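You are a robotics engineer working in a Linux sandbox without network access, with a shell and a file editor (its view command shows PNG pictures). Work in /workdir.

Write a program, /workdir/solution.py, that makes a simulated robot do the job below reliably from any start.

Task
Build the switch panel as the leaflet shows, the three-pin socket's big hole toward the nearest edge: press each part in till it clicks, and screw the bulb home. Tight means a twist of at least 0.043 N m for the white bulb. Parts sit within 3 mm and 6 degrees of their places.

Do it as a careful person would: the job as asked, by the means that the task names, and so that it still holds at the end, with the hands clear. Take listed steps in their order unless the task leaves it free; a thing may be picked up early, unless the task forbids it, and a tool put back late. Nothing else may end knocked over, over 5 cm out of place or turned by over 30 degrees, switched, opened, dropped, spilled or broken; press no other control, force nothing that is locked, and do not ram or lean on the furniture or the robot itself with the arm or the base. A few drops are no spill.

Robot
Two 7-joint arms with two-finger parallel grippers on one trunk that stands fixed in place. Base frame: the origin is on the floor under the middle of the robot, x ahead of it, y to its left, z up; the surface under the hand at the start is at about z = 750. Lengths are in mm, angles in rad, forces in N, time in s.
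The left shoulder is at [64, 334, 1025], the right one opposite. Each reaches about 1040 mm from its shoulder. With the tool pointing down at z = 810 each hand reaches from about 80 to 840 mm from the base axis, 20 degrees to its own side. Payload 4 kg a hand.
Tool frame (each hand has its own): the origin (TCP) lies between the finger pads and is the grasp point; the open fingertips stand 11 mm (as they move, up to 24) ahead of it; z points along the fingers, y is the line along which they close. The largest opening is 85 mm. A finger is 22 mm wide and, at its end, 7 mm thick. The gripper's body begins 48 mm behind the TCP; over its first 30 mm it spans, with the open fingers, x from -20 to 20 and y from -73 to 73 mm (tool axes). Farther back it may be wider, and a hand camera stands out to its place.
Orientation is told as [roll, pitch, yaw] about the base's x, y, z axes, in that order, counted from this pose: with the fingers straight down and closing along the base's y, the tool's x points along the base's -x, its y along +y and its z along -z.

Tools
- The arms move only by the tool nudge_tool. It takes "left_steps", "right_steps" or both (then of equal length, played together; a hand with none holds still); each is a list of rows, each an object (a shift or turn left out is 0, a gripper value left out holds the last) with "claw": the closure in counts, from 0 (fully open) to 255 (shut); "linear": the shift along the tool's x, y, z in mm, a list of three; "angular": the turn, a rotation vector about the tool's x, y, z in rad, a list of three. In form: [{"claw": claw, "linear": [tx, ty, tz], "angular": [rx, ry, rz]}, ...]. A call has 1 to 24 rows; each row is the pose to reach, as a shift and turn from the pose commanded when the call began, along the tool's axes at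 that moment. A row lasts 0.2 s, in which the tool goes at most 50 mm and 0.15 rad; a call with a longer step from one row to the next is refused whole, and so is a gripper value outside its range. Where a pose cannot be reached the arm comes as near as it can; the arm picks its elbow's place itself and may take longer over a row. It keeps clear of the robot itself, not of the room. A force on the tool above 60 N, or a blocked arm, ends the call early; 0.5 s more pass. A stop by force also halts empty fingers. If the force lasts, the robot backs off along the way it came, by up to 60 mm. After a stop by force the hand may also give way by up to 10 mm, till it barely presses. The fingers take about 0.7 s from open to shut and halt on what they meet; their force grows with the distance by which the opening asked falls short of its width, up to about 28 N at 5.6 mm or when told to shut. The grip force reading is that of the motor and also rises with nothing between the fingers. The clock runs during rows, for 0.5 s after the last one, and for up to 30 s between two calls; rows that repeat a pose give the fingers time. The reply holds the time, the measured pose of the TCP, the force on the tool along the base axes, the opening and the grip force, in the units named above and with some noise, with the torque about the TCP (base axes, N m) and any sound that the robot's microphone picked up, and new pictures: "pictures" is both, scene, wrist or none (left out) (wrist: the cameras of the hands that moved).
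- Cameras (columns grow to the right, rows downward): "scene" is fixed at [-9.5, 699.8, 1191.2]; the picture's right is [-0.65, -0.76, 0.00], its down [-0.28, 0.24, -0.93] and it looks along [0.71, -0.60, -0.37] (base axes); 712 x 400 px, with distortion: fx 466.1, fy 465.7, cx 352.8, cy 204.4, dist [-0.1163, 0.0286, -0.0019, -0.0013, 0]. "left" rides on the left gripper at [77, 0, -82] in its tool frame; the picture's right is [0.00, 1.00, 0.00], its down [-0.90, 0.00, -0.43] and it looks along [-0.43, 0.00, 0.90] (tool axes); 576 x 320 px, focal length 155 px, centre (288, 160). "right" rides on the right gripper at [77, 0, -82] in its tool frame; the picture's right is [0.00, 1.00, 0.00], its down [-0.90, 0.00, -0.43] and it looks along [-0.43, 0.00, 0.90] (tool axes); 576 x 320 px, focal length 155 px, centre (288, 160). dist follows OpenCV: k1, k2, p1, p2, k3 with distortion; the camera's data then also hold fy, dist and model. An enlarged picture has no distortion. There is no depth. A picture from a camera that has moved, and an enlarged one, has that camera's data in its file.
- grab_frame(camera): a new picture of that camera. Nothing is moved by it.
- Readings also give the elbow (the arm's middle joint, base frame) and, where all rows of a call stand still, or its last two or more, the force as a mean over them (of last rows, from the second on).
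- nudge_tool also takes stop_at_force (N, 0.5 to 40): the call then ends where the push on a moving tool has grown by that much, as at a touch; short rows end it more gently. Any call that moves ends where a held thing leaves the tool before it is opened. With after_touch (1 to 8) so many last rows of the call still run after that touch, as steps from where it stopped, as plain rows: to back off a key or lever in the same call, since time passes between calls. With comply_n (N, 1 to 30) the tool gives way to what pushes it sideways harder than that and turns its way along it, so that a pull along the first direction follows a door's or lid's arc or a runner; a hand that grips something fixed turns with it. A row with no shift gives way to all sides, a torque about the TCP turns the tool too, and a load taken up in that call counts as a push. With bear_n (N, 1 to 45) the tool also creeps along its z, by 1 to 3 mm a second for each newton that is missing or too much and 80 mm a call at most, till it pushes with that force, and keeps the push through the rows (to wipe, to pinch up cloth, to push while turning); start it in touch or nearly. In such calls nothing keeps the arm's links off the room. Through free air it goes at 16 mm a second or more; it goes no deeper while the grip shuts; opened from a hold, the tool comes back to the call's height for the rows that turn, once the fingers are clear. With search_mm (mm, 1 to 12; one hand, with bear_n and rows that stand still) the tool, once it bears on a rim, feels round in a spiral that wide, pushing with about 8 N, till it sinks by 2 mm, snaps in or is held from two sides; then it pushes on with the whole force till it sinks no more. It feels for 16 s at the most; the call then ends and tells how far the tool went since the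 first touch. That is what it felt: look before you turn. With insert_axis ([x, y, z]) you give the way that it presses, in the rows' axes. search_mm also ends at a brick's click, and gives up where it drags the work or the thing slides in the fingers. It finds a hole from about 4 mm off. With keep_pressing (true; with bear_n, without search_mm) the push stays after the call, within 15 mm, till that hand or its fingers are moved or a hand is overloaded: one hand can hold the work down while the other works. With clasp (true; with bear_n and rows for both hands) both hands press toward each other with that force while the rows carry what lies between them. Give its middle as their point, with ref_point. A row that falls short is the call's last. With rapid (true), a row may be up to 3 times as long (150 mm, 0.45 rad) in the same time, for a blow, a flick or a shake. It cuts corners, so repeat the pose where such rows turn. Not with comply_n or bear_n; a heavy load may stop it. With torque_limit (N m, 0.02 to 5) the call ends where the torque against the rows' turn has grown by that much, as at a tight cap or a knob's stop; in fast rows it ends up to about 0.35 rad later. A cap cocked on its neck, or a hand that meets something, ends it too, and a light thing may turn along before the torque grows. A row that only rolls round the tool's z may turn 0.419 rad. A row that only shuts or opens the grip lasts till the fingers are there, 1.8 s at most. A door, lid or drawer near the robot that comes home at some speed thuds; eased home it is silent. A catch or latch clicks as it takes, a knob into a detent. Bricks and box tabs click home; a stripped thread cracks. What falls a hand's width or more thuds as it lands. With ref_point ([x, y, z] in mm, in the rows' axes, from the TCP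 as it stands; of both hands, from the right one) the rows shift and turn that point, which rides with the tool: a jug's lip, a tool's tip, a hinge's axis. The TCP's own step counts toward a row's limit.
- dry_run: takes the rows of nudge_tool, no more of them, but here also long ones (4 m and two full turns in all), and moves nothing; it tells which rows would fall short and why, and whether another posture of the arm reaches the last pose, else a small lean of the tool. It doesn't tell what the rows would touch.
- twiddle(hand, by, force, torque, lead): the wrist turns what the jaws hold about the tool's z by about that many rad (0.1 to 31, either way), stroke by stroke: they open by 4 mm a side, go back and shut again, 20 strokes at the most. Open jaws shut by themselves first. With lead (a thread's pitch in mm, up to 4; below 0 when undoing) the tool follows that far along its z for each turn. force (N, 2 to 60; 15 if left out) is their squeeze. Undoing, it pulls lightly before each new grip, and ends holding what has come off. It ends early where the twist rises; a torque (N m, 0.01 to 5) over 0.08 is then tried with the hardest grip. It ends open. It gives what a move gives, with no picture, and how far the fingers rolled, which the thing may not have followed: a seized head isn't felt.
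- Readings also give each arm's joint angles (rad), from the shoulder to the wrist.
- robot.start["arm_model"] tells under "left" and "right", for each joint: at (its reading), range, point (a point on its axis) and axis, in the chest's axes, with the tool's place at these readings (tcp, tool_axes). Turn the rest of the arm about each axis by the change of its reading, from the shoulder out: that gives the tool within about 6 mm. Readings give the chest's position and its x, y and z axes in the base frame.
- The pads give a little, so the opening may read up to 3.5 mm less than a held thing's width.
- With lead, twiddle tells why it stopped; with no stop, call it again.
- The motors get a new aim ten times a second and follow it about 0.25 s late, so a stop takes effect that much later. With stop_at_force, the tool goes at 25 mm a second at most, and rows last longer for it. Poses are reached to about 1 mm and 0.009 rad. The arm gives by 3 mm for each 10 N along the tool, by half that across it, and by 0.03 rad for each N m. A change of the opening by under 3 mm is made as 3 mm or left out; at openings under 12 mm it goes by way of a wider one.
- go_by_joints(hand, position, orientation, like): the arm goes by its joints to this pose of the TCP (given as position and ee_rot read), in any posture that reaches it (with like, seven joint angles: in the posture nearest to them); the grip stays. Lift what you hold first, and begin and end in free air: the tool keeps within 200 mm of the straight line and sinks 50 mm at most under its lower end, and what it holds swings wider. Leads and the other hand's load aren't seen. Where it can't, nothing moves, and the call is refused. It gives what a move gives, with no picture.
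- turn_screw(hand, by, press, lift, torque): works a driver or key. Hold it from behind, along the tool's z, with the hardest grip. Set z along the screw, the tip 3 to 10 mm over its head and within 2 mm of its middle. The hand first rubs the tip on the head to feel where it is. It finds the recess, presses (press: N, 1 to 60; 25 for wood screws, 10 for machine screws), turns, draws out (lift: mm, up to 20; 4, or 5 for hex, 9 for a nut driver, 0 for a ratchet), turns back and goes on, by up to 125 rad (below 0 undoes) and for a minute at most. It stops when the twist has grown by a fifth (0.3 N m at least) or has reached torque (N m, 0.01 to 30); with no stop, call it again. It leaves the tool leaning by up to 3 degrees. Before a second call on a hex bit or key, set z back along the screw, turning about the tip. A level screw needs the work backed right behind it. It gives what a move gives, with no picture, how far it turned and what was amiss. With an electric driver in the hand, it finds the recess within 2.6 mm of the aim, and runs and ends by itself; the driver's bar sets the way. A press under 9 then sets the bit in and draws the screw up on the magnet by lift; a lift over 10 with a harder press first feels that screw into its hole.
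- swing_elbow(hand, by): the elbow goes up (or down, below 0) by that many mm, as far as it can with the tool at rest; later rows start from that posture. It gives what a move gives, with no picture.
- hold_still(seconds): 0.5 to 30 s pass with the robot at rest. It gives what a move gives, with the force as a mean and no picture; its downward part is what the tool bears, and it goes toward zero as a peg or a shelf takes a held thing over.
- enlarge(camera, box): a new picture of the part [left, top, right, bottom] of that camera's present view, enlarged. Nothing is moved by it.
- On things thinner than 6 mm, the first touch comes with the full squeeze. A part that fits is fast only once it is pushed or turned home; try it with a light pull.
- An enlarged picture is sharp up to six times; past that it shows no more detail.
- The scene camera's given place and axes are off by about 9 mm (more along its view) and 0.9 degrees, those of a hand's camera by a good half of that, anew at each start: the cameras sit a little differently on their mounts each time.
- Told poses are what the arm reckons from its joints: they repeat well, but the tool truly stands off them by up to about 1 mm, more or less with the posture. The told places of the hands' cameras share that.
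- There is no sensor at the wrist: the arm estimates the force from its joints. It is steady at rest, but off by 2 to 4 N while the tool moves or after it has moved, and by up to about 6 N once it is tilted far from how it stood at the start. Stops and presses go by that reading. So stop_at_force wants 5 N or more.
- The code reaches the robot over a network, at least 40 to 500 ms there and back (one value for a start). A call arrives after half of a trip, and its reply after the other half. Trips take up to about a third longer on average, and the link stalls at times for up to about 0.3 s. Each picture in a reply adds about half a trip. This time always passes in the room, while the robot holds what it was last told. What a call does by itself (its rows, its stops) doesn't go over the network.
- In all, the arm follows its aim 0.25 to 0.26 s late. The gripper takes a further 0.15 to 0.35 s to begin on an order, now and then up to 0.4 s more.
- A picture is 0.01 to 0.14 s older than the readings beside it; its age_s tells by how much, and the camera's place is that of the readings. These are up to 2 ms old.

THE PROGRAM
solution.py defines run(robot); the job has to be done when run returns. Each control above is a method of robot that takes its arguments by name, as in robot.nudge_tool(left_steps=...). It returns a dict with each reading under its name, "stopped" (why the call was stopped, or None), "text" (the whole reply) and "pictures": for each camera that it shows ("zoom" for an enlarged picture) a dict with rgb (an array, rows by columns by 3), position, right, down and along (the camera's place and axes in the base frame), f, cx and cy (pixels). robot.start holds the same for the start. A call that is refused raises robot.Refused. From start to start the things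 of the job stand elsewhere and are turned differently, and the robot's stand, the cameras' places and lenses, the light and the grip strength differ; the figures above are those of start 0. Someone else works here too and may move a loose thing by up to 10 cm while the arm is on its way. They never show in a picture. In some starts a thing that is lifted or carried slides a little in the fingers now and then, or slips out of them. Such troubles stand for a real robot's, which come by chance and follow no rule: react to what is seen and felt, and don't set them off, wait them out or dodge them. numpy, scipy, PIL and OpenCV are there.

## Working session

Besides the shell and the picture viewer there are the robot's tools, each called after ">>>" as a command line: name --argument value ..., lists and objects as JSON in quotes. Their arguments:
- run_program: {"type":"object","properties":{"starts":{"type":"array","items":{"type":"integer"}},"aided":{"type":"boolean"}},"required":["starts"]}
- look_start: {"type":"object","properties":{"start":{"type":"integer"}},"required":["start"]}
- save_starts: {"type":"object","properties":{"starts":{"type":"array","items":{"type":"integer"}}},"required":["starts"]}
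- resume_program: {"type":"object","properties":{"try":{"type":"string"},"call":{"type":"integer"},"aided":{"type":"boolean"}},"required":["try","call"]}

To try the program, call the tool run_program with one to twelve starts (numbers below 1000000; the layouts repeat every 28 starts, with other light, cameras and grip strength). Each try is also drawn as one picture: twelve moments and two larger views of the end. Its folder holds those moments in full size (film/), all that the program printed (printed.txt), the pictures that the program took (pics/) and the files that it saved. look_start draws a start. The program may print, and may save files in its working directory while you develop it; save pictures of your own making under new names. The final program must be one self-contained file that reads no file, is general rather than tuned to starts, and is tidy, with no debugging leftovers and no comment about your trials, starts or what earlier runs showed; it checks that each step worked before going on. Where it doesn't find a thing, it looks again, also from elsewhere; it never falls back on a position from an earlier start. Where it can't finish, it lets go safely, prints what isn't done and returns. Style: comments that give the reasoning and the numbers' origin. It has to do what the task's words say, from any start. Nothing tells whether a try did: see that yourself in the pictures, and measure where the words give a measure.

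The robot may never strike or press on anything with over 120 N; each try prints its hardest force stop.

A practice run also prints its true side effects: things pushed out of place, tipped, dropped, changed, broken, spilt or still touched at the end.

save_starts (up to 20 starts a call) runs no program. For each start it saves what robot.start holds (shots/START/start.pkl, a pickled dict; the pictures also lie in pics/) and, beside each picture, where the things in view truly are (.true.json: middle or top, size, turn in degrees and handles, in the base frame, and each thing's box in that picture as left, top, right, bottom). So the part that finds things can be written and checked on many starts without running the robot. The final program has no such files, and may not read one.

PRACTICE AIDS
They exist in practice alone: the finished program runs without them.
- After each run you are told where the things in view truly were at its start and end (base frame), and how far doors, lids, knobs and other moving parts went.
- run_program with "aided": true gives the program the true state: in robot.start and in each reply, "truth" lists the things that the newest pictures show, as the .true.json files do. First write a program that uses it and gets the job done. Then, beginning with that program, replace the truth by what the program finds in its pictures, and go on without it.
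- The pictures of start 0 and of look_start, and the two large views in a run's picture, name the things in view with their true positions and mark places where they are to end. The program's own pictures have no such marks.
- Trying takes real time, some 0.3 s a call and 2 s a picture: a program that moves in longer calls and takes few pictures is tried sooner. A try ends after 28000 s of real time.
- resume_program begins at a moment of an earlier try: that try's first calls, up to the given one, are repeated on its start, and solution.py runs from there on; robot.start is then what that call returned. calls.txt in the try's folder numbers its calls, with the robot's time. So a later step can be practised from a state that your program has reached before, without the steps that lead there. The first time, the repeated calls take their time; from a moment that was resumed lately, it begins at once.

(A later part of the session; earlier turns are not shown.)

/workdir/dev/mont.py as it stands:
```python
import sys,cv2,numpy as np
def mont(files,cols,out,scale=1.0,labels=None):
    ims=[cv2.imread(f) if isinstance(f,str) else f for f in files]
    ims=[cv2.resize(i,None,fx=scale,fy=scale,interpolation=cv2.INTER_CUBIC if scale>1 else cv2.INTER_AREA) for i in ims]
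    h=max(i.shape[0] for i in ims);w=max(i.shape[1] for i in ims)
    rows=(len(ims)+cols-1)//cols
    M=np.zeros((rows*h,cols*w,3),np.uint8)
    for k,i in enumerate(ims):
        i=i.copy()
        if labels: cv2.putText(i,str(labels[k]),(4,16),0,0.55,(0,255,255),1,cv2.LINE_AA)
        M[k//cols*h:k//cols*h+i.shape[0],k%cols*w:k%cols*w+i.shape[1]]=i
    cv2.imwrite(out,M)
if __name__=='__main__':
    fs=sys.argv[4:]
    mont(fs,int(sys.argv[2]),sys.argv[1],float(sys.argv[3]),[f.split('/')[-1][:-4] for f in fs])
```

```bash
cd /workdir; cat src/70_job*
```

```text
# ----------------------------------------------------------------------------------------------
# The job
# ----------------------------------------------------------------------------------------------

class Job:
    """What is known of the table, and the work on it."""

    def __init__(self, robot):
        self.robot = robot
        self.arms = [Arm(robot, "left"), Arm(robot, "right")]
        self.todo = list(chain(*STEPS))
        self.panel, self.top = None, None    # the panel's pose, and the cells of the table's top
        self.clutter = TABLE + 60            # before the survey, a part or the panel may stand anywhere
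        self.built, self.loose = PANEL, []   # the solids of the panel with all that is fast in it, and the other Parts

    def fixed(self):
        return [] if self.panel is None else [(self.built, self.panel)]

    def things(self, without=None):
        return self.fixed() + [(part.kind.solids, part.pose) for part in self.loose if part is not without]

    def heights(self, without=None):
        return Heights(self.things(without), self.clutter)

    def clicks(self):
        return sum(arm.clicks for arm in self.arms)

    def park(self, but=None):
        for arm in self.arms:
            if arm is not but:
                arm.park(self.heights)

    def go(self, arm, goal, closure=None):
        """Move an arm while the other is out of the way."""
        self.park(but=arm)
        arm.travel(goal, self.heights(), closure)

    # ---- Looking -----------------------------------------------------------------------------

    def survey(self):
        """Find the panel, the loose parts and the clutter."""
        wide, close = [], []
        self.park()
        for arm in self.arms:
            for station, (x, y, _, middles) in zip(arm.stations, STATIONS):
                self.go(arm, station, 0)
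                wide.append((arm, arm.look((x, y * arm.side, TABLE), 1000)))
                close += [(arm, arm.look((middle, min(y, 370) * arm.side, TABLE), 330)) for middle in middles]
        panel = self.locate_panel([view for _, view in wide + close])
        close += self.circle(panel[:3, 3])
        if self.panel is None:
            own = [[view for owner, view in wide + close if owner is arm] for arm in self.arms]
            panel, mounts = calibrate(own, panel)
            for arm, mount in zip(self.arms, mounts):
                arm.mount = mount
        self.panel, views = panel, [view for _, view in wide + close]
        self.top = find_table(views)
        leaflets = find_leaflets(views, self.top, self.panel)
        # A part may stand at the table's very edge. A leaflet's foot hangs a little over the wood.
        allowed = ~grown(~self.top, 4) & ~grown(leaflets > 0, 8) & (np.abs(GROUND[..., 1]) < 640)
        self.clutter = TABLE + np.maximum(leaflets, 60)
        wanted = [kind for kind, _ in self.todo]
        found = find_parts(views[len(wide):], wanted, self.fixed(), allowed, self.loose, self.closer)
        self.loose = [Part(kind, T) for _, kind, T in found]
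        self.clutter = find_clutter(views, self.things(), self.top, leaflets)

    def locate_panel(self, views):
        """The panel's pose: about where it was, if it still fits there."""
        def refit(T):
            return fit(best_views(views, T[:3, 3]), self.built, T, (), (5, 5, 0.01, 1e-4, 1e-4, 0.03), reach=5)

        if self.panel is None:
            return find_panel(views, self.built)
        T, quality = refit(self.panel)
        return T if quality > 0.5 else refit(find_panel(views, self.built))[0]

    def circle(self, middle):
        """Close views of the panel with each hand turned far to either side. They tell a camera's shift on
        its mount from the panel's place, and show what has fallen on the panel."""
        views = []
        for arm, yaw in product(self.arms[::-1], (np.pi - 1.2, np.pi + 1.2)):
            tool = leaning((0, 0, 0), 0.3 * unit((middle - arm.kinematics.shoulder)[:2]), yaw)
            self.go(arm, shifted(tool, middle - apply(tool @ arm.lens, 230 * Z)))
            views.append((arm, arm.look(middle, 320)))
        return views

    def closer(self, place):
        """Close views of a place from above and from the side, as far as they can be had."""
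        views = []
        for leans in (OVERHEAD, (0.25, 0.45)):
            with suppress(Trouble):
                arm, tool, _ = standpoint(self.arms, place, leans, self.heights())
                self.go(arm, tool, 0)
                views.append(arm.look(place, 140))
        return views

    def see_part(self, arm, part):
        """Correct a part's pose from a close look."""
        view, part.suspect = arm.look(middle_of(part), 110), True
        off, spin = 4 * part.doubt, 0.01 if part.aligned or part.kind is HOLDER else 0.12 * part.doubt
        # An edge may be taken for the one beside it, and the part may have tipped over. So a poor fit is tried
        # again from a little to each side, and from the nearby ways of lying.
        T, quality, starts = part.pose, 0.0, [part.pose, *tipped(part.kind, part.pose)]
        for shift, start in product((0 * X, 3 * X, -3 * X, 3 * Y, -3 * Y), starts):
            flat = lies_as(part.kind.rests, start) and apply(start, part.kind.points)[:, 2].min() < TABLE + 3
            sigma = (off, off, 0.7, 0.02, 0.02, spin) if flat else (off, off, 3, 0.08, 0.08, spin)
            other, better = fit([view], part.kind.solids, shifted(start, shift), self.things(part), sigma, reach=off)
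            if better > quality + 0.04:
                T, quality = other, better
            if quality > 0.8:
                break
        if quality < 0.4:
            raise Trouble(f"the {part.kind.name} isn't where it was seen")
        part.pose = T

    def see_from(self, part, leans):
        """Correct a part's pose from a standpoint. Gives the arm that looked."""
        arm, tool, _ = standpoint(self.arms, apply(part.pose, part.kind.solids[1].centre), leans, self.heights(part))
        self.go(arm, tool, 0)
        self.see_part(arm, part)
        return arm

    def align(self, part):
        """Measure the turn of a bulb or a holder, which doesn't show from where the hand takes them. The bulb's
        ball then hides its cap, so it is seen from above. The holder's square body stands under its round
        flange, so it is seen from 60 degrees off the vertical, where 5 of its 12 mm are in sight."""
        if part.kind is BULB:
            self.see_from(part, OVERHEAD)
        elif part.kind is HOLDER and part.pose[2, 2] > 0.95:
            view = self.see_from(part, (0.6, 0.5, 0.4)).look(part.pose[:3, 3], 65)
            flange, body = HOLDER.solids[:2]
            fits = [fit([view], [body], part.pose @ turn(Z * k * np.pi / 12), [([flange], part.pose)],
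                        (0.4, 0.4, 0.4, 0.005, 0.005, 0.2), reach=2) for k in range(6)]
            part.pose = pose(part.pose[:3, 3], max(fits, key=lambda f: f[1])[0][:3, :3])
        else:
            return
        part.aligned = True

    def see_held(self, arm, kind, held):
        """The pose of a part in the tool's frame, and how well it fits. Mostly it sits as it was taken. But it
        may have slid along the pads or turned between them: such a pose counts if it fits clearly better."""
        view, axes = arm.look(apply(arm.pose @ held, kind.middle), 95), arm.pose[:3, :3]
        T, quality = fit([view], kind.solids, arm.pose @ held, self.fixed(), (1, 1, 1, 0.015, 0.015, 0.015), axes, 2)
        for x, z, a in [(0, 0, 0), (0, 5, 0), (5, 0, 0), (-5, 0, 0), (0, -5, 0), (0, 0, 0.25), (0, 0, -0.25)]:
            other, better = fit([view], kind.solids, arm.pose @ twist((x, 0, z, 0, a, 0)) @ held, self.fixed(),
                                (2.5, 1, 2.5, 0.02, 0.1, 0.02), axes, 4)
            if better > quality + 0.12:
                T, quality = other, better
            if quality > 0.6:
                break
        return (inverse(arm.pose) @ T, quality) if quality > 0.25 else (held, 0.0)

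    def see_panel(self, arm, seat, others):
        """A seat's pose as this camera sees it from here. What error the camera has is then the same for
        the seat and for the part in the hand. The panel is light and creeps as it is worked on."""
        view, T, quality = arm.look((self.panel @ seat)[:3, 3], 190), self.panel, 0.0
        # If it is farther off than the search reaches, the wrong edges give a middling fit. So the search widens.
        for off in (4, 8, 16):
            sigma = (0.75 * off, 0.75 * off, 1.5, 0.006, 0.006, 0.004 * off)
            other, better = fit([view], self.built, self.panel, others, sigma, reach=off, count=500)
            if better > quality + 0.04:
                T, quality = other, better
            if quality > 0.8:
                break
        if quality < 0.4:
            raise Trouble("the panel isn't where it was seen")
        self.panel = flat_panel(T)
        return T @ seat

    def see_seated(self, arm, part, seat):
        """How high over its seat a part stands."""
        kind = part.kind
        goal = self.see_panel(arm, seat, [(kind.solids, part.pose)])
        view = arm.look(apply(goal, kind.middle), 100)
        T, quality = fit([view], kind.solids, shifted(goal, (part.pose - goal)[2, 3] * Z), self.fixed(),
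                         (0.5, 0.5, 4, 0.05, 0.05, 0.01), reach=5)
        if quality < 0.4:
            raise Trouble(f"the {kind.name} isn't in its place")
        return (T - goal)[2, 3]

    # ---- Handling ----------------------------------------------------------------------------

    def check_held(self, move):
        """The pads give by up to 3.5 mm; an askew grip's width is only roughly known."""
        less, more = (12, 8) if move.grip.askew else (4.5, 3)
        if not -less < move.arm.opening - move.grip.width < more:
            raise Trouble(f"the {move.part.kind.name} isn't in the fingers")

    def take(self, move, slack):
        """Take a part up. Gives its pose in the tool's frame."""
        arm, part, grip = move.arm, move.part, move.grip
        self.go(arm, shifted(part.pose @ grip.pose, HOVER * Z), claw(grip.width + slack))
        self.see_part(arm, part)
        tool = part.pose @ grip.pose
        arm.tried += [tool, move.goal @ grip.pose]
        arm.line(shifted(tool, 28 * unit(Z - tool[2, 1] * tool[:3, 1])), 20)   # the last of the way is along the pads
        # The force reading is off by up to 4 N in motion, so about twice that is the least that tells of a touch.
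        if arm.line(tool, 5, stop_at_force=9) and arm.pose[2, 3] > tool[2, 3] + 2.5:
            raise Trouble(f"the fingers met something over the {part.kind.name}")
        arm.grip(SHUT)
        self.check_held(move)
        held = inverse(arm.pose) @ part.pose
        held[1, 3] -= apply(held, grip.centre)[1]   # the fingers bring it to their middle
        arm.load, arm.source = apply(held, part.kind.points), arm.pose
        self.loose.remove(part)
        if arm.rise(30, stop_at_force=20):
            raise Trouble(f"the {part.kind.name} doesn't come up")
        self.check_held(move)
        return held

    def drag(self, part, arm, tool, shift):
        """Draw a part along the table. The fingertips are sent 2 mm past their touch on its top, so the arm's give
        presses them on with some 6 N, and they don't drop if they slide off."""
        arm.tried.append(tool)
        self.go(arm, shifted(tool, 25 * Z), SHUT)
        if arm.line(shifted(tool, 8 * Z), 5, stop_at_force=9):
            raise Trouble(f"the fingers met something over the {part.kind.name}")
        if not arm.line(shifted(tool, -7 * Z), 2, stop_at_force=6):
            raise Trouble(f"the {part.kind.name} isn't under the fingertips")
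        arm.rise(-2)
        arm.line(shifted(arm.pose, shift), 4, stop_at_force=20)
        part.move_to(shifted(part.pose, (arm.pose - tool)[:3, 3] * (1, 1, 0)), 3.0)
        arm.rise(HOVER)

    def set_down(self, move, held, slack):
        """Lay a held part on the table, down to a touch, and let go."""
        arm, part = move.arm, move.part
        self.go(arm, shifted(move.goal @ inverse(held), 35 * Z))
        arm.source = move.goal @ inverse(held)
        self.check_held(move)
        if not move.grip.askew:
            held, _ = self.see_held(arm, part.kind, held)
        if gap(inverse(held), move.grip.pose)[1] > 0.3:
            raise Trouble(f"the {part.kind.name} has turned in the fingers")
        tool = move.goal @ inverse(held)
        if arm.line(shifted(tool, 9 * Z), 14, stop_at_force=9):
            raise Trouble(f"there is no room for the {part.kind.name}")
        arm.line(shifted(tool, -2 * Z), 3, stop_at_force=6)
        part.move_to(shifted(move.goal, (arm.pose - tool)[:3, 3] * (1, 1, 0)), 3.0 if move.grip.askew else 1.3)
        self.loose.append(part)
        arm.let_go(slack)

    def sink(self, move, tool):
        """Lower a held part into its seat, toward the tool's pose there, as far as the hand has room.
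        Tells whether it went in."""
        arm, kind, clicks = move.arm, move.part.kind, self.clicks()

        def height():
            return (arm.pose - tool)[2, 3]

        def astray():
            """Sunk farther aside than the 5 mm of the search, it has tipped over or slid off its seat's edge."""
            return self.clicks() == clicks and np.hypot(*(arm.pose - tool)[:2, 3]) > 6

        if arm.line(shifted(tool, (kind.depth + 5) * Z), 12, stop_at_force=12):
            return False
        arm.settle(shifted(tool, (kind.depth + 3) * Z))
        # A part that stands on the rim is pushed no harder than the arm's give makes of these 8 mm.
        aim = max(kind.depth - 8, move.short - 1)
        arm.line(shifted(tool, aim * Z), 3, stop_at_force=14)
        if height() > aim + 1.5 and kind is not BULB:   # the bulb's ball would roll between the pads
            arm.bear(10, search_mm=5)
        self.check_held(move)
        if astray() or (self.clicks() == clicks and height() > kind.depth - 2.5):
            return False
        if move.short or not kind.presses:
            arm.line(shifted(arm.pose, min(move.short - 2 - height(), 0) * Z), 3, stop_at_force=7)
            return True
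        # Two pads that squeeze with 28 N carry about 20 N. Pins have play for 2 degrees, so what sticks is wiggled.
        for wiggle in (0, 0.05):
            arm.push(20, wiggle)
            if astray():
                break
            if self.clicks() > clicks or height() < 0.4 * kind.depth:
                return True
        return False

    def insert(self, move, held, seat):
        """Bring a part over its seat and into it, and let go."""
        arm, kind = move.arm, move.part.kind
        self.go(arm, shifted(move.goal @ inverse(held), (kind.depth + 35) * Z))
        # The holder's turn can't be seen in the hand, so it is tried a little to either side as well.
        for spin in (0, 0.12, -0.12) if kind is HOLDER else (0, 0, 0):
            self.check_held(move)
            held, quality = self.see_held(arm, kind, held)
            if not quality or gap(inverse(held), move.grip.pose)[1] > 0.3:
                raise Trouble(f"the {kind.name} doesn't sit in the fingers as it should")
            if kind is THREE_PIN and self.see_held(arm, kind, held @ turn(Z * np.pi))[1] > quality + 0.05:
                raise Trouble("the three-pin socket's big hole would be on the wrong side")
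            goal = self.see_panel(arm, seat, [(kind.solids, arm.pose @ held)])
            tool = goal @ turn(Z * spin) @ inverse(held)
            if self.sink(move, tool):
                break
            arm.rise(kind.depth + 35 - (arm.pose - tool)[2, 3])
        else:
            raise Trouble(f"the {kind.name} doesn't go into its place")
        # It counts as loose, and as high as it may stand, till it is known to be fast.
        move.part.pose = shifted(move.goal, max((arm.pose - tool)[2, 3], 0) * Z)
        self.loose.append(move.part)
        arm.let_go(10)

    def press(self, part, seat, clicks):
        """Push a part home with the fingertips, harder and harder till it clicks. Gives the arm that did it."""
        kind = part.kind
        arm, tool, grip = best_hold(self.arms, kind.presses, seats(kind, self.panel @ seat), self.heights(part), 0)
        self.go(arm, shifted(tool, 45 * Z), claw(grip.width))
        on_seat = inverse(self.panel @ seat) @ tool
        tool = self.see_panel(arm, seat, [(kind.solids, part.pose)]) @ on_seat
        # Sent 6 mm past where a seated part's top is, the fingertips would press it with 20 N, so they must feel it.
        if not (arm.line(shifted(tool, (kind.depth + 2) * Z), 15, stop_at_force=12)
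                or arm.line(shifted(tool, -6 * Z), 4, stop_at_force=6)):
            raise Trouble(f"the {kind.name} isn't under the fingertips")
        for force in (20, 30, 40):   # push fits take up to 30 N, and the reading may be 6 N off
            if self.clicks() == clicks:
                arm.push(force)
        arm.rise(50)
        return arm

    def fasten(self, part, seat, clicks):
        """Press a part till there has been a click. With none, it must be seen home after two presses."""
        for _ in range(2):
            if self.clicks() == clicks:
                arm = self.press(part, seat, clicks)
        if self.clicks() == clicks and self.see_seated(arm, part, seat) > 1.0:
            raise Trouble(f"the {part.kind.name} doesn't click home")

    def screw(self, bulb, seat):
        """Turn the bulb in by its ball till it is tight and is seen to have gone down the whole thread."""
        arm, tool, hover = over_ball(self.arms, apply(self.panel @ seat, BULB_MIDDLE * Z))
        on_seat, tight = inverse(self.panel @ seat) @ tool, False
        for _ in range(5):
            self.go(arm, hover, claw(BALL + 20))
            height = self.see_seated(arm, bulb, seat)
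            bulb.pose = shifted(self.panel @ seat, height * Z)
            if tight and height < 1.5 - THREAD:
                return
            goal = shifted(self.see_panel(arm, seat, [(BULB.solids, bulb.pose)]) @ on_seat, height * Z)
            arm.line(goal, 6, stop_at_force=9)
            arm.settle(goal)
            # It is run down with a light twist. The last is over twice the 0.043 N m that are asked for,
            # as a tool that is a little off the bulb's axis spends some of it on rubbing.
            for torque in (0.065, 0.1, 0.1, 0.1):
                reply = self.robot.twiddle(hand=arm.name, by=20, force=15, torque=torque, lead=PITCH)
                tight = "rose" in (arm.read(reply) or "") and torque > 0.08 and reply["fingers rolled"] < 0.1
                if tight:
                    break
            bulb.pose = shifted(bulb.pose, (arm.pose - goal)[2, 3] * Z)
            arm.grip(claw(BALL + 20))
            arm.line(hover, 15)
        raise Trouble("the bulb doesn't screw home")

    # ---- The steps ---------------------------------------------------------------------------

    def candidates(self):
        """The loose parts of the kind that is to go in next."""
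        kind = self.todo[0][0]
        parts = [part for part in self.loose if part.kind is kind]
        if not parts:
            raise Trouble(f"no {kind.name} is to be seen")
        # One that has been left on the panel may be in the others' way.
        return [part for part in parts if part.pose[2, 3] > self.panel[2, 3] - 5][:1] or parts

    def next_move(self, parts):
        """The next move for one of some parts, if there is one, and how much wider the fingers open."""
        kind = parts[0].kind
        places = [place for place in self.todo if place[0] is kind]
        for ways, slack in product((kind.steady, kind.rests), (16, 8)):
            move = plan(self.arms, parts, places, self.panel, self.heights, self.top, ways, slack)
            if np.isfinite(move.cost):
                return move, slack
        return None, 10

    def fetch(self):
        """Take up the next part, by way of the table if need be, with a grip that suits its place."""
        for _ in range(6):
            parts = self.candidates()
            part = parts[0]
            if not part.aligned:
                self.align(part)
            move, slack = self.next_move(parts)
            way = not move and plan_drag(self.arms, part, self.panel, self.heights(part), self.top)
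            if way:
                self.drag(part, *way)
                continue
            move = move or plan_rough(self.arms, part, self.heights(part), self.top)
            held = self.take(move, slack)
            if move.place:
                return move, held
            self.set_down(move, held, slack)
        raise Trouble(f"the {part.kind.name} can't be turned the right way")

    def fit_next(self):
        """Bring the next part to its place and make it fast."""
        place, part = self.todo[0], self.candidates()[0]
        seat = pose(place[1])
        # A bulb that stands upright in its holder already may be on the thread, so it is not pulled out again.
        if not (part.kind is BULB and gap(part.pose, self.panel @ seat)[0] < THREAD + 3 and part.pose[2, 2] > 0.98):
            move, held = self.fetch()
            place, part, seat, clicks = move.place, move.part, inverse(self.panel) @ move.goal, self.clicks()
            self.insert(move, held, seat)
        if part.kind is BULB:
            self.screw(part, seat)
        else:
            self.fasten(part, seat, clicks)
        self.loose.remove(part)
        self.built = self.built + [solid.moved(seat) for solid in part.kind.solids]
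        self.todo.remove(place)
        for arm in self.arms:
            arm.tried = []

    def clear_hands(self):
        """Put back what a hand holds, down to a touch, and take both hands away."""
        for arm in self.arms:
            if arm.load is not None and arm.opening > 6:
                with suppress(Trouble):
                    self.go(arm, shifted(arm.source, 25 * Z))
                arm.line(shifted(arm.pose, (arm.source[2, 3] - 2 - arm.pose[2, 3]) * Z), 3, stop_at_force=7)
            if not arm.parked() and arm.pose[2, 3] < STATION_LEVEL - 100:
                arm.let_go(10)


def run(robot):
    """Work through the leaflet. After eight setbacks in a row with one part, the job is given up."""
    job, setbacks, surveyed = Job(robot), 0, False
    while job.todo and setbacks < 8:
        try:
            if not surveyed:
                job.survey()
                surveyed = True
            job.fit_next()
            setbacks = 0
        except (Trouble, robot.Refused) as trouble:
            print("Looking again:", trouble)
            with suppress(robot.Refused):
                job.clear_hands()
            setbacks, surveyed = setbacks + 1, False
    for arm in sorted(job.arms, key=Arm.parked):
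        with suppress(Trouble, robot.Refused):
            arm.park(job.heights)
    print("Not done: " + ", ".join(kind.name for kind, _ in job.todo) if job.todo else "The panel is built.")
```

```bash
cd /workdir; cat src/60_plan*; ls runs/037_start140 | head -70; ls runs/037_start140/film
```

```text
# ----------------------------------------------------------------------------------------------
# Choosing the arm, the grip and the way
# ----------------------------------------------------------------------------------------------

# Choices go by a cost. It is 0 for a plain grip from above within easy reach; a joint at its limit adds 2,
# and so much is also about the cost of setting a part down and taking it anew.
STOP_OVER = 1.8
# Fingers that let go and rise straight up must close along a nearly level line. To take a part that has fallen
# askew they may slant more: however it lies, one of its three axes has a slope under 0.58.
LEVEL, SLANTING = 0.33, 0.6
# Leans of the tool for a look from above, the best first: the camera looks 0.44 rad lower than the tool points.
OVERHEAD = (-0.2, -0.45, -0.7, 0.1)

# A part is taken by an arm with a grip and brought to a goal. If that is a seat, the hand has room to
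# bring it to within short mm of there, and place is its entry in STEPS; else it is set down to be taken anew.
Move = namedtuple("Move", "cost part arm grip goal place short")


class Part:
    """A loose part. doubt scales how far its pose may be off; aligned tells that its turn has been measured
    by a look of its own, which only the holder and the bulb need; suspect, that work on it has begun."""

    def __init__(self, kind, T):
        self.kind, self.suspect = kind, False
        self.move_to(T, 1.0)

    def move_to(self, T, doubt):
        self.pose, self.doubt, self.aligned = T, doubt, False


def holding(arms, grips, poses, heights, slack, slope=LEVEL):
    """For a part at each of some poses and each of its grips: the cost for each arm (inf if it can't), and
    the fingers' clearance when they are shut on the part or slack mm wider. The line along which they close
    may rise by slope."""
    shape = len(poses), len(grips)
    tools = (np.array(poses)[:, None] @ np.array([grip.pose for grip in grips])).reshape(-1, 4, 4)
    widths = np.tile([grip.width for grip in grips], len(poses))
    lean = angle_between(tools[:, :3, 2], -Z)
    cost, room = np.full((len(arms), len(tools)), np.inf), np.full(len(tools), -np.inf)
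    level = (lean < 1.0) & (np.abs(tools[:, 2, 1]) < slope)
    for own, arm in zip(cost, arms):
        strain = np.maximum(*(arm.kinematics.strain(shifted(tools[level], Z * up)) for up in (0, HOVER)))
        own[level] = 2 * strain + 0.6 * lean[level] ** 2
        for T in arm.tried:   # what has been tried has not worked
            own += 0.7 * np.all(np.abs(tools - T) < (0.3, 0.3, 0.3, 25), axis=(1, 2))
    reached = np.isfinite(cost).any(0)
    for width in set(widths[reached]):
        some = reached & (widths == width)
        front, back = np.min([heights.clearance(tools[some], min(w, 85)) for w in (width, width + slack)], axis=0)
        room[some] = np.where(back > 0, front, -np.inf)
    # A camera on the low side of a leaning hand sees little of what the hand comes down on.
    cost += 0.3 * np.maximum(-tools[:, 2, 0], 0) + 6 * np.maximum(np.abs(tools[:, 2, 1]) - LEVEL, 0)
    return cost.reshape(-1, *shape), room.reshape(shape)


def on_table(arms, grips, poses, heights, slack, slope=LEVEL):
    """The costs (arms, poses, grips) of taking a part up or setting it down."""
    cost, room = holding(arms, grips, poses, heights, slack, slope)
    return np.where(room > 0, cost + 0.3 * np.clip(1 - room / 3, 0, 1), np.inf)


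def at_seat(arms, kind, poses, heights):
    """The costs of putting a part in, and by how much the hand falls short. Once it is nearly half way
    in it stays, and the fingertips can press it home."""
    cost, room = holding(arms, kind.grips, poses, heights, 10)
    short = np.maximum(0.5 - room, 0)
    low_camera = np.maximum(-(poses[:, None, 2, :3] * [grip.pose[:3, 0] for grip in kind.grips]).sum(-1), 0)
    allowed = 0.58 * kind.depth if kind.presses else 0
    # A plug that is let go half way in tends to jam on its pins.
    cost += (2.0 if kind in (GREEN_PLUG, BLACK_PLUG) else 0.3) * (short > 0) + np.minimum(short, 20) / kind.depth
    return np.where(short <= allowed, cost + 1.2 * low_camera, np.inf), short


def clear_spots(heights, top):
    """Places to set a part down at: for five regions within easy reach, the one with most room round it."""
    room = cv2.distanceTransform((top & (heights.top <= TABLE)).astype(np.uint8), cv2.DIST_L2, 3) * CELL
    spots = set()
    for anchor in ((420, 250), (420, 0), (420, -250), (620, 280), (620, -280)):
        merit = np.minimum(room, 110) - 0.25 * np.linalg.norm(GROUND[..., :2] - anchor, axis=-1)
        spots.add(np.argmax(np.where(room > 48, merit, -np.inf)))
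    return GROUND.reshape(-1, 3)[list(spots)]


def plan(arms, parts, places, panel, heights_without, top, ways, slack):
    """The cheapest first move toward bringing one of some parts, all of one kind, to one of its places.
    Where no grip suits both the part's pose and a seat, it is set down on the way, lying in one of some ways."""
    kind = parts[0].kind
    grip_costs = np.array([grip.cost for grip in kind.grips])
    goals = np.array([T for _, at in places for T in seats(kind, panel @ pose(at))])
    heights = heights_without(parts[0] if len(parts) == 1 else None)
    ends, short = at_seat(arms, kind, goals, heights)
    starts = np.concatenate([on_table(arms, kind.grips, [part.pose], heights_without(part), slack, SLANTING)
                             for part in parts], axis=1)
    starts += grip_costs + np.array([0.25 * arm.parked() for arm in arms])[:, None, None]
    if (starts.min(1) + ends.min(1)).min() > STOP_OVER + 0.3:
        rests = np.array([pose(spot) @ turn(Z * k * np.pi / 6) @ rest for spot in clear_spots(heights, top)
                          for rest in ways for k in range(12 if rest[2, 2] < 0.999 else max(12 // kind.turns, 1))])
        between = on_table(arms, kind.grips, rests, heights, slack)
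        goals, ends = np.concatenate([goals, rests]), np.concatenate([ends, between + np.inf], axis=1)
        for _ in range(3):   # each round allows one more stop on the way
            onward = (between + grip_costs + ends.min(1, keepdims=True)).min((0, 2))
            ends[:, len(short):] = between + STOP_OVER + onward[:, None]
    total = starts.min(1) + ends.min(1)
    arm, grip = np.unravel_index(total.argmin(), total.shape)
    part, goal = starts[arm, :, grip].argmin(), ends[arm, :, grip].argmin()
    seat = (places[goal // kind.turns], short[goal, grip]) if goal < len(short) else (None, 0.0)
    return Move(total.min(), parts[part], arms[arm], kind.grips[grip], goals[goal], *seat)


def plan_rough(arms, part, heights, top):
    """For a part that no grip suits where it lies: a grip that is askew about the vertical, or shallower. The
    part may or may not turn into line as the fingers shut, so it is only moved to a clear spot."""
    up = part.pose[2, :3]
    grips = [Grip(pose(grip.centre + higher * up) @ turn(up * a) @ pose(-grip.centre) @ grip.pose, grip.centre,
                  round(grip.width + 22 * abs(a)), grip.cost + 4 * abs(a) + 0.5 * higher, True)
             for grip in part.kind.grips for a in np.linspace(-0.45, 0.45, 7) for higher in (0, 2.5)]
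    goals = [pose(spot) @ turn(Z * k * np.pi / 4) @ resting(part.kind.solids, up)
             for spot in clear_spots(heights, top) for k in range(8)]
    starts = on_table(arms, grips, [part.pose], heights, 10)[:, 0] + [grip.cost for grip in grips]
    usable = np.flatnonzero(np.isfinite(starts.min(0)))
    if not len(usable):
        raise Trouble(f"no hand can get at the {part.kind.name}")
    total = starts[:, None, usable] + on_table(arms, [grips[k] for k in usable], goals, heights, 10)
    arm, goal, grip = np.unravel_index(total.argmin(), total.shape)
    return Move(total.min(), part, arms[arm], grips[usable[grip]], goals[goal], None, 0.0)


def plan_drag(arms, part, panel, heights, top):
    """For a part that no grip suits where it lies: an arm, the pose of its shut fingertips on the part's top,
    and the shift by which they can draw it to where it can be taken. None if there is no such way, or if the
    part would roll away under them."""
    kind = part.kind
    above = apply(part.pose, kind.solids[0].centre) + 100 * Z
    if (kind.turns > 2 and abs(part.pose[2, 2]) < 0.9) or support(panel, above) > TABLE:
        return None
    crown = above - Z * cast([(kind.solids, part.pose)], above, -Z[None])[0][0]
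    tips = [grip for a in np.radians(range(0, 180, 15)) for grip in fingertips(0, (np.cos(a), np.sin(a), 0), 0)]
    inland, least, best = ~grown(~top, 50), np.inf, None
    for length, a in product((40, 80, 120), np.radians(range(0, 360, 20))):
        way = np.linspace(0, length, 7)[1:, None] * (np.cos(a), np.sin(a), 0)
        poses = np.array([shifted(part.pose, by) for by in way])
        if at_pixels(inland, cells(crown + way[-1])) and heights.over(heights.top, poses, kind.points).min() > -3:
            cost = on_table(arms, tips, [pose(crown + by) for by in (0, *way[1::2])], heights, 0).max(1) + length / 200
            # It may lag behind, so there should be a grip for it a little short of the end as well.
            taking = on_table(arms, kind.grips, poses[-2:], heights, 16) + [grip.cost for grip in kind.grips]
            cost += taking.min((0, 2)).max()
            arm, grip = np.unravel_index(cost.argmin(), cost.shape)
            if cost.min() < least:
                least, best = cost.min(), (arms[arm], pose(crown) @ tips[grip].pose, way[-1])
    return best


def best_hold(arms, grips, poses, heights, slack, extra=0.0):
    """The easiest of some grips on a thing at any of some poses: the arm, the tool's pose and the grip."""
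    cost, room = holding(arms, grips, poses, heights, slack)
    cost += np.array([0.5 * arm.parked() for arm in arms])[:, None, None] + [grip.cost for grip in grips] + extra
    cost = np.where(room > 0, cost, np.inf)
    if not np.isfinite(cost.min()):
        raise Trouble("no arm has room or reach")
    arm, T, grip = np.unravel_index(cost.argmin(), cost.shape)
    tool = poses[T] @ grips[grip].pose
    arms[arm].tried.append(tool)
    return arms[arm], tool, grips[grip]


def standpoint(arms, point, leans, heights):
    """The best_hold for looking at a point from 215 mm, where the hand is well clear of what lies there: with the
    tool leaning by one of some angles, the best first, from any side that nothing hides."""
    lens, poses = arms[0].lens, np.array([pose(point) @ turn(Z * k * np.pi / 12) for k in range(24)])
    tools = [leaning((0, 0, 0), (lean, 0), 0) for lean in leans]
    tools = [shifted(tool, -apply(tool @ lens, 215 * Z)) for tool in tools]
    sights = [np.linspace(0.15, 1, 40)[:, None] * (tool @ lens)[:3, 3] for tool in tools]
    hidden = np.transpose([heights.over(heights.wide, poses, sight) < 0 for sight in sights])
    grips = [Grip(tool, None, 85, rank) for rank, tool in enumerate(tools)]
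    return best_hold(arms, grips, poses, heights, 0, 5 * hidden)


def over_ball(arms, ball):
    """An arm, its pose on the bulb's ball, and one over that to look from. To turn the bulb the tool must be
    within some 5 degrees of upright, so it leans no more than the reach asks for."""
    for lean, arm in product(np.radians(range(15)), sorted(arms, key=lambda arm: arm.parked())):
        outward = unit((ball - arm.kinematics.shoulder)[:2])
        tool, hover = (leaning(ball + up * Z, (lean + more) * outward) @ pose((16 - tip(BALL)) * Z)
                       for up, more in ((0, 0), (55, 0.12)))
        if np.isfinite(arm.kinematics.strain(np.array([tool, hover]))).all():
            return arm, tool, hover
    raise Trouble("no arm reaches the bulb")
calls.txt
e051.jpg
e184.jpg
e190.jpg
e196.jpg
e246.jpg
e252.jpg
e302.jpg
e306.jpg
e356.jpg
e361.jpg
e411.jpg
e417.jpg
e468.jpg
e473.jpg
e524.jpg
e530.jpg
f001.jpg
f002.jpg
f003.jpg
f004.jpg
f005.jpg
f006.jpg
f007.jpg
f008.jpg
f009.jpg
f010.jpg
f011.jpg
f012.jpg
f013.jpg
f014.jpg
f015.jpg
f016.jpg
f017.jpg
f018.jpg
f019.jpg
f020.jpg
f021.jpg
f022.jpg
f023.jpg
f024.jpg
f025.jpg
f026.jpg
f027.jpg
f028.jpg
f029.jpg
f030.jpg
f031.jpg
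f032.jpg
f033.jpg
film
film.png
fits.pkl
pics
printed.txt
solution.py
state051.pkl
state088.pkl
state125.pkl
state196.pkl
state252.pkl
state306.pkl
state361.pkl
state417.pkl
state473.pkl
state530.pkl
00_0s.png
01_23s.png
02_61s.png
03_115s.png
04_166s.png
05_210s.png
06_292s.png
07_385s.png
08_573s.png
09_718s.png
10_933s.png
11_1030s.png
```

```bash
cd /workdir; cat src/20_models*
```

```text
# ----------------------------------------------------------------------------------------------
# The kit and the gripper. All sizes were measured in the hand cameras' pictures.
# ----------------------------------------------------------------------------------------------

PAD = 11.0            # half a finger's width, as the task tells it
TABLE = 750.0         # the level of the table's top, as the task tells it
PANEL_HEIGHT = 42.0   # from the table to the panel's top

# The tool's pose in the part's frame, the point between the pads, the opening there, and the planner's cost.
Grip = namedtuple("Grip", "pose centre width cost askew", defaults=[False])


def tip(opening):
    """How far the fingertips stand ahead of the TCP: on links 57.5 mm long they swing from 11 to 24 mm."""
    return np.sqrt(57.5 ** 2 - (opening / 2 - 5.7) ** 2) - 33


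def claw(opening):
    """The closure in counts that gives this opening."""
    return int(np.interp(opening, [0, 85], [255, 0]))


def gripper_boxes(opening):
    """Boxes (low corner, high corner) round the hand's front and round its back, in the tool's frame."""
    half, t = opening / 2, tip(opening)
    finger = [((-PAD, half, t - 38), (PAD, half + 7.5, t)), ((-PAD, half, t - 45), (PAD, half + 14, t - 8))]
    links = [((-15, half, t - 62), (15, half + 34, t - 44)), ((-20, 15, -100), (20, 75, -52))]
    finger, links = ([box for low, high in boxes for box in (
        (low, high), ((low[0], -high[1], low[2]), (high[0], -low[1], high[2])))] for boxes in (finger, links))
    palm, wrist = ((-20, -40, -100), (20, 40, -48)), ((-38, -38, -340), (38, 38, -97))
    camera = ((62, -15, -122), (92, 15, -85))
    fittings = [camera, ((-58, -15, -128), (-36, 15, -83)), ((35, -46, -176), (79, 46, -137))]
    return np.array(finger + links + [palm], float), np.array([wrist] + fittings, float)


def box_points(low, high, spacing):
    """Points on a box's faces."""
    ticks = [np.linspace(a, b, 1 + int(np.ceil((b - a) / spacing))) for a, b in zip(low, high)]
    grid = np.stack(np.meshgrid(*ticks), -1)
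    return grid[np.any((grid == low) | (grid == high), axis=-1)]


@lru_cache(None)
def gripper_points(opening):
    """Points on the front of the hand, close together, and on its back, farther apart."""
    return [np.concatenate([box_points(*box, spacing) for box in boxes]).astype(np.float32)
            for boxes, spacing in zip(gripper_boxes(opening), (13, 27))]


@lru_cache(None)
def gripper_solids(opening):
    """The parts of the hand that its own camera sees: fingers, links and palm."""
    return [Solid(box_points(low - 0.5, high + 0.5, 200), "dark") for low, high in gripper_boxes(opening)[0]]


def grips(centre, closing, width, depths, leans, floor=-np.inf, cost=0.0):
    """Ways to hold a part at centre with the fingers closing along one direction: the tool leans about
    that line (degrees from the part's -z, or from its -x), with the camera on either side, and the tips
    reach some depths past the centre. No finger may go under the part's level floor."""
    closing = np.array(closing, float)
    for lean, depth, side in product(np.radians(leans), depths, (1, -1)):
        along = apply(turn(closing * lean), -X if closing[2] else -Z)
        axes = np.array([np.cross(side * closing, along), side * closing, along]).T
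        if centre[2] + depth * along[2] - PAD * abs(axes[2, 0]) >= floor:
            yield Grip(pose(centre + along * (depth - tip(width)), axes), np.array(centre, float), width,
                       cost + 0.08 * (max(depths) - depth))


def round_grips(z, width, depths, leans, floor=-np.inf, cost=0.0, turns=range(0, 180, 15)):
    """The grips across a round part at its level z, closing at some turns (degrees) from its y."""
    for a in np.radians(turns):
        yield from grips((0, 0, z), (-np.sin(a), np.cos(a), 0), width, depths, leans, floor, cost)


def fingertips(level, direction, opening, cost=0.0):
    """Ways to put the fingertips on a face at some level, side by side along a direction. A leaning finger
    presses with its corner, so that is what goes over the face's middle."""
    for grip in grips((0, 0, level), direction, opening, [0], range(-50, 51, 10), cost=cost):
        yield grip._replace(pose=shifted(grip.pose, np.sign(round(grip.pose[2, 0], 3)) * PAD * grip.pose[:3, 0]))


def resting(solids, up):
    """The pose of a part on a top at level 0, with this direction of it upward."""
    axis = np.cross(up, Z) if up[0] or up[1] else Y
    T = turn(unit(axis) * angle_between(np.array(up, float), Z))
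    points = apply(T, np.concatenate([solid.points for solid in solids]))
    return shifted(T, -np.r_[(points.min(0) + points.max(0))[:2] / 2, points[:, 2].min()])


def seats(kind, seat):
    """The poses in which a part looks the same as in one of them, and so fits the same seat."""
    return [seat @ turn(Z * 2 * np.pi * k / kind.turns) for k in range(kind.turns)]


def lies_as(rests, T):
    """Whether a part at this pose has the same side up as in one of some rests, to within 5 degrees."""
    return any(angle_between(T[2, :3], rest[2, :3]) < 0.08 for rest in rests)


def tipped(kind, T):
    """The other poses that a part on the table comes to rest in by tipping less than 0.6 rad."""
    if apply(T, kind.points)[:, 2].min() < TABLE + 8:
        for rest in kind.rests:
            alike = min(seats(kind, T), key=lambda U: angle_between(U[2, :3], rest[2, :3]))
            up = alike[:3, :3] @ rest[2, :3]
            if 0.08 < angle_between(up, Z) < 0.6:
                lying = turn(unit(np.cross(up, Z)) * angle_between(up, Z)) @ alike
                lying = shifted(lying, apply(T, kind.middle) - apply(lying, kind.middle))
                yield shifted(lying, (TABLE - apply(lying, kind.points)[:, 2].min()) * Z)


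class Kind:
    """A kind of part. Its origin is the middle of the face that it is seated on, with z out of the panel
    and y along its length. It looks the same after 1 / turns of a turn (24 stands for round), and goes depth
    mm into its place. holds are its grips.
    It can be set down with one of the directions steady upward, and may also have fallen on one of other.
    presses are (level, direction, opening) for the fingertips that push it home, the best first: side by
    side across the way in which it tips most easily."""

    def __init__(self, name, solids, turns, depth, steady, other, holds, presses):
        self.name, self.solids, self.turns, self.depth = name, solids, turns, depth
        self.colour = solids[0].colour
        self.points = np.concatenate([solid.points for solid in solids])
        self.middle = (self.points.min(0) + self.points.max(0)) / 2
        self.steady = [resting(solids, up) for up in steady]
        self.rests = self.steady + [resting(solids, up) for up in other]
        self.grips = list(chain(*holds))
        self.presses = [grip for rank, press in enumerate(presses) for grip in fingertips(*press, cost=0.6 * rank)]


# Leans of a grip, in degrees: all round, from the part's front, and from either of two opposite sides.
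ANY, FROM_ABOVE = range(0, 360, 10), range(-40, 41, 10)
ACROSS = (*FROM_ABOVE, *range(140, 221, 10))


def module(name, colour, width, body, fittings, turns=2, top=8.0):
    """A plate 57 mm long with two screws, on a dark body that snaps into the panel. On its side it rests
    on the plate's edge and the body's, which are 14 mm apart."""
    solids = [slab(colour, width, 57, 0, 8, 2.7, (0.8, 0.8)), slab("dark", *body, -16, 0, 1, (2, 0)),
              *(spot("dark", 4.5, 8.2, (0, y)) for y in (-23.5, 23.5)), *fittings]
    side, end = (1, 0, (width - body[0]) / 28), (0, 1, (57 - body[1]) / 28)
    # It is held by its plate or, if it lies on its face, by its body.
    holds = [grips((0, 0, 4), Y, 57, (1, 3.2, 6), ANY), grips((0, 0, 4), X, width, (1, 3.2, 6), ANY, cost=0.1),
             grips((0, 0, -9), Y, body[1], [0], range(130, 231, 10), cost=0.8)]
    presses = [(8, Y, 36), (top, X, 0) if width < 45 else (8, X, 24)]
    if width < 45:
        holds.append(grips((0, 0, top / 2 - 8), Z, top + 16, [3], ACROSS, cost=0.6))
    ends = [end] if turns == 2 else [end, (0, -1, end[2]), (-1, 0, side[2])]
    return Kind(name, solids, turns, 16, [Z, side], [-Z, *ends], holds, presses)


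def pin(diameter, at):
    """A plug's pin: 13 mm long, with a round end."""
    return lathe("brass", [(-13, 0.3 * diameter), (-13 + 0.15 * diameter, 0.72 * diameter),
                           (-13 + diameter / 2, diameter), (0, diameter)], at)


def black_body():
    """The black plug's rounded triangle, from half of its outline low down and high up."""
    low = np.array([(7, 20), (17, -2), (17, -13), (15, -18)])
    high = np.array([(8, 20), (18, -2), (18, -13), (13, -18)])
    bevel = np.array([(0.7, 1), (1, 0.2), (1, -0.4), (0.4, -1)])
    halves = {0: low - 1.2 * bevel, 1.2: low, 18.5: high, 21: high - 2.5 * bevel}
    return Solid(np.concatenate([ring(np.r_[half, half * (-1, 1)], z) for z, half in halves.items()]), "dark")


SMALL_PINS, BIG_PIN = ((-9.5, -8), (9.5, -8)), (0, 11)
SWITCH = module("white switch", "white", 24, (18.5, 35.4), [slab("white", 14, 25, 8, 13.8)], top=13.5)
LAMP = module("red indicator", "red", 24, (18.5, 35.4), [slab("red", 16, 27, 8, 13, 2, (0, 1))], top=13)
TWO_PIN = module("two-pin socket", "beige", 24, (18.5, 35.4), [spot("dark", 5.7, 8, (0, y)) for y in (-9.5, 9.5)])
THREE_PIN = module("three-pin socket", "beige", 40, (33.8, 39.8),
                   [spot("dark", 7.6, 8, BIG_PIN), *(spot("dark", 5.6, 8, at) for at in SMALL_PINS)], turns=1)
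REGULATOR = module("fan regulator", "grey", 48, (39.7, 39.7), [rod("steel", 5.6, 8, 19, (0, 1))])
FUSE = Kind("fuse", [slab("white", 24, 60, 0, 9, 3, (1.6, 1.6)), slab("white", 16.5, 38, 9, 23, 4.4, (1.7, 1.7)),
                     *(slab("brass", 15, 4.3, -11, 0, 0, (1.4, 0), (0, y)) for y in (-20, 20))],
            2, 11, [Z, X], [-Z, (1, 0, -0.27)],
            [grips((0, 0, 4.5), Y, 60, (3.5, 6), ANY), grips((0, 0, 17), X, 16.5, (2, 5), FROM_ABOVE, 10, 0.2),
             grips((0, 0, 11.5), Z, 23, [3], ACROSS, cost=0.8)], [(23, X, 0), (23, Y, 0)])
HOLDER = Kind("batten holder", [rod("brown", 53.5, 0, 8.8, (0.4, 0.4)), slab("dark", 29, 29, -12, 0, 1, (1.5, 0)),
                                rod("brown", 37.8, 8.8, 32, (0, 1)), spot("dark", 26.7, 30.2, through=4.5)],
              4, 12, [Z], [-Z, (1, 0, -0.35), (1, 0, 1)],
              [round_grips(21, 37.8, (3, 8), FROM_ABOVE, 10),
               round_grips(4.4, 53.5, [5], range(50, 311, 20), cost=0.5)], [(32, X, 25), (32, Y, 25)])
KNOB = Kind("blue knob", [rod("blue", 28, 0, 17, (0.3, 2.3)), spot("dark", 6.5, -0.05)], 24, 9, [Z, X], [-Z],
            [round_grips(8, 28, [3], FROM_ABOVE), round_grips(8, 28, (0, 3), range(50, 311, 10), turns=[0, 90])],
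            [(17, X, 0), (17, Y, 0)])
GREEN_PLUG = Kind("green plug", [slab("green", 18, 36, 0, 22, 8, (2.6, 2.6)), pin(4.9, (0, -9.5)), pin(4.9, (0, 9.5))],
                  2, 13, [X], [Z, -Z],
                  # Held by its round ends, it tips over easily when its pins miss.
                  [grips((0, 0, 11), X, 18, [5], ANY), grips((0, 0, 11), Y, 36, (2, 5), ANY, cost=0.2),
                   round_grips(11, 35, [2], ACROSS + tuple(range(50, 140, 10)) + tuple(range(230, 320, 10)),
                               cost=0.6, turns=[-18, 18])], [(22, X, 0), (22, Y, 0)])
BLACK_PLUG = Kind("black plug",
                  [black_body(), spot("white", 5, 21.2), pin(7, BIG_PIN), *(pin(4.9, at) for at in SMALL_PINS)],
                  1, 13, [Z, Y], [-Z, X, -X, (0.91, -0.41, 0), (-0.91, -0.41, 0)],
                  [grips((0, 1, 11), Y, 38, (1.5, 5), ANY), grips((0, -5, 11), X, 36, (1.5, 5), ANY, cost=0.1)],
                  [(21, X, 0), (21, Y, 0)])
BALL, BULB_MIDDLE = 45.0, 51.0   # the bulb's width, and from the tip of its cap to the middle of its ball
PITCH, THREAD = 3.6, 7.2         # from where it rests on the holder's thread, it goes down by two turns
BULB = Kind("bulb", [lathe("white", [(20.7, 25.7)] + [(BULB_MIDDLE + 22.5 * np.sin(a), 45 * np.cos(a))
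                                                      for a in np.radians(np.arange(-30, 90, 10))]),
                     lathe("steel", [(0, 14), (3, 25.6), (20.7, 25.6)])],
            24, 11.3, [(1, 0, 0.21)], [],
            # Up to 20 degrees askew, the pads still touch the ball rather than the neck.
            [round_grips(BULB_MIDDLE, BALL, [9], ANY), grips((0, 0, 12), Y, 25.6, [5], range(50, 140, 10), cost=1.0),
             *(grips((0, 0, BULB_MIDDLE), (0, np.cos(a), np.sin(a)), BALL, [9], ANY, cost=0.6)
               for a in (-0.35, 0.35))], [])

# The leaflet's steps in their order: each part with its place in the panel's frame, whose origin is the
# middle of the top. The big hole of the three-pin socket is its +y, toward the near long edge.
UPPER_ROW, LOWER_ROW = 42, -46
STEPS = [[(FUSE, (x, UPPER_ROW, 13)) for x in (-146, -104, -62)],
         [(THREE_PIN, (-10, UPPER_ROW, 0))],
         [(HOLDER, (126, UPPER_ROW, 0)), (REGULATOR, (52, UPPER_ROW, 0))],
         [(SWITCH, (x, LOWER_ROW, 0)) for x in range(-145, 56, 40)],
         [(TWO_PIN, (140, LOWER_ROW, 0)), (LAMP, (95, LOWER_ROW, 0))],
         [(KNOB, (52, UPPER_ROW, 9))],
         [(GREEN_PLUG, (140, LOWER_ROW, 8)), (BLACK_PLUG, (-10, UPPER_ROW, 8))],
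         [(BULB, (126, UPPER_ROW, 20.7))]]
CUT_OUTS = {SWITCH: (19.4, 36.2), LAMP: (19.4, 36.2), TWO_PIN: (19.4, 36.2), THREE_PIN: (34.6, 40.6),
            REGULATOR: (40.5, 40.5), HOLDER: (30, 30)}
# The olive board is 7 mm thick, but its sides are in shade and look like the box.
PANEL = [slab("olive", 340, 180, -0.2, 0, 1), slab("brown", 340, 180, -PANEL_HEIGHT, -0.2, 1),
         *(cut_out(*CUT_OUTS[kind], 0, at[:2]) for kind, at in chain(*STEPS) if kind in CUT_OUTS),
         # The fuses' bases, each with two slots.
         *(slab("white", 27.8, 65.8, 0, 13, 3, (0, 1), at[:2]) for _, at in STEPS[0]),
         *(slab("dark", 16.1, 5.2, 13, 13.05, at=(at[0], at[1] + y), mark=True)
           for _, at in STEPS[0] for y in (-20, 20))]
```

```bash
cd /workdir; python3 dev/mont.py view/m.png 2 1.0 runs/037_start140/film/00_0s.png runs/037_start140/film/06_292s.png runs/037_start140/f017.jpg runs/037_start140/e196.jpg; grep -n -i "fuse\|box" runs/037_start140/printed.txt | tail -20 | cut -c1-250; sed -n 120,136p runs/037_start140/calls.txt | cut -c1-200; grep -h "fuse" runs/032_start112/printed.txt | cut -c1-200| head -20
```

```text
51:  t=242 #125 DRAG fuse right [836.2  52.1 761.9] 39 [  6.9 -39.4   0. ]
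56:  t=262 #132 fuse right [843.1  12.2 761.9] 29 > 29 [406.8 231.  762. ] w 23 short 0.0 cost 5.6  slack 16
67:Looking again: the fuse isn't where it was seen
69:    EXAMINE #184 [845.4   6.7 761.9] 2 [('fuse', 0.08, [836.0, 22.0, 774.0], 86), ('fuse', 0.07, [837.0, 15.0, 806.0], 73)]
71:    EXAMINE #196 [841.6  40.4 764. ] 2 [('fuse', 0.7, [839.0, 49.0, 764.0], 105), ('fuse', 0.32, [839.0, 49.0, 762.0], 90)]
73:  NEW [('fuse', [839.0, 49.0, 764.0], -0.26)]
74:Looking again: no hand can get at the fuse
76:    EXAMINE #246 [840.8  43.9 762.1] 2 [('fuse', 0.57, [838.0, 49.0, 762.0], 104), ('fuse', 0.33, [838.0, 49.0, 760.0], 90)]
80:Looking again: no hand can get at the fuse
83:    EXAMINE #306 [840.7  43.8 760.9] 2 [('fuse', 0.61, [838.0, 49.0, 763.0], 106), ('fuse', 0.61, [838.0, 49.0, 763.0], 105)]
86:Looking again: no hand can get at the fuse
88:    EXAMINE #356 [840.5  43.3 761.1] 2 [('fuse', 0.71, [838.0, 49.0, 764.0], 106), ('fuse', 0.71, [838.0, 49.0, 764.0], 106)]
92:Looking again: no hand can get at the fuse
94:    EXAMINE #411 [840.6  44.  761.9] 2 [('fuse', 0.59, [839.0, 49.0, 762.0], 105), ('fuse', 0.4, [838.0, 50.0, 760.0], 90)]
98:Looking again: no hand can get at the fuse
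101:    EXAMINE #473 [840.8  43.8 760.6] 2 [('fuse', 0.6, [838.0, 49.0, 763.0], 105), ('fuse', 0.6, [838.0, 49.0, 763.0], 105)]
104:Looking again: no hand can get at the fuse
107:    EXAMINE #530 [840.1  43.4 761.6] 2 [('fuse', 0.61, [838.0, 49.0, 763.0], 107), ('fuse', 0.57, [838.0, 49.0, 763.0], 106)]
110:Looking again: no hand can get at the fuse
111:Not done: fuse, three-pin socket, batten holder, fan regulator, white switch, white switch, white switch, white switch, white switch, white switch, two-pin socket, red indicator, blue knob, green plug, black plug, bulb
120 234.5 s nudge_tool
121 234.5 s enlarge
122 236.7 s nudge_tool
123 238.2 s nudge_tool
124 240.7 s nudge_tool
125 242.3 s nudge_tool
126 248.1 s nudge_tool
127 252.7 s nudge_tool
128 254.2 s nudge_tool
129 256.4 s nudge_tool
130 257.4 s nudge_tool
131 260.4 s nudge_tool
132 261.9 s nudge_tool
133 263.8 s nudge_tool
134 263.9 s enlarge
135 265.8 s nudge_tool
136 267.3 s nudge_tool
```

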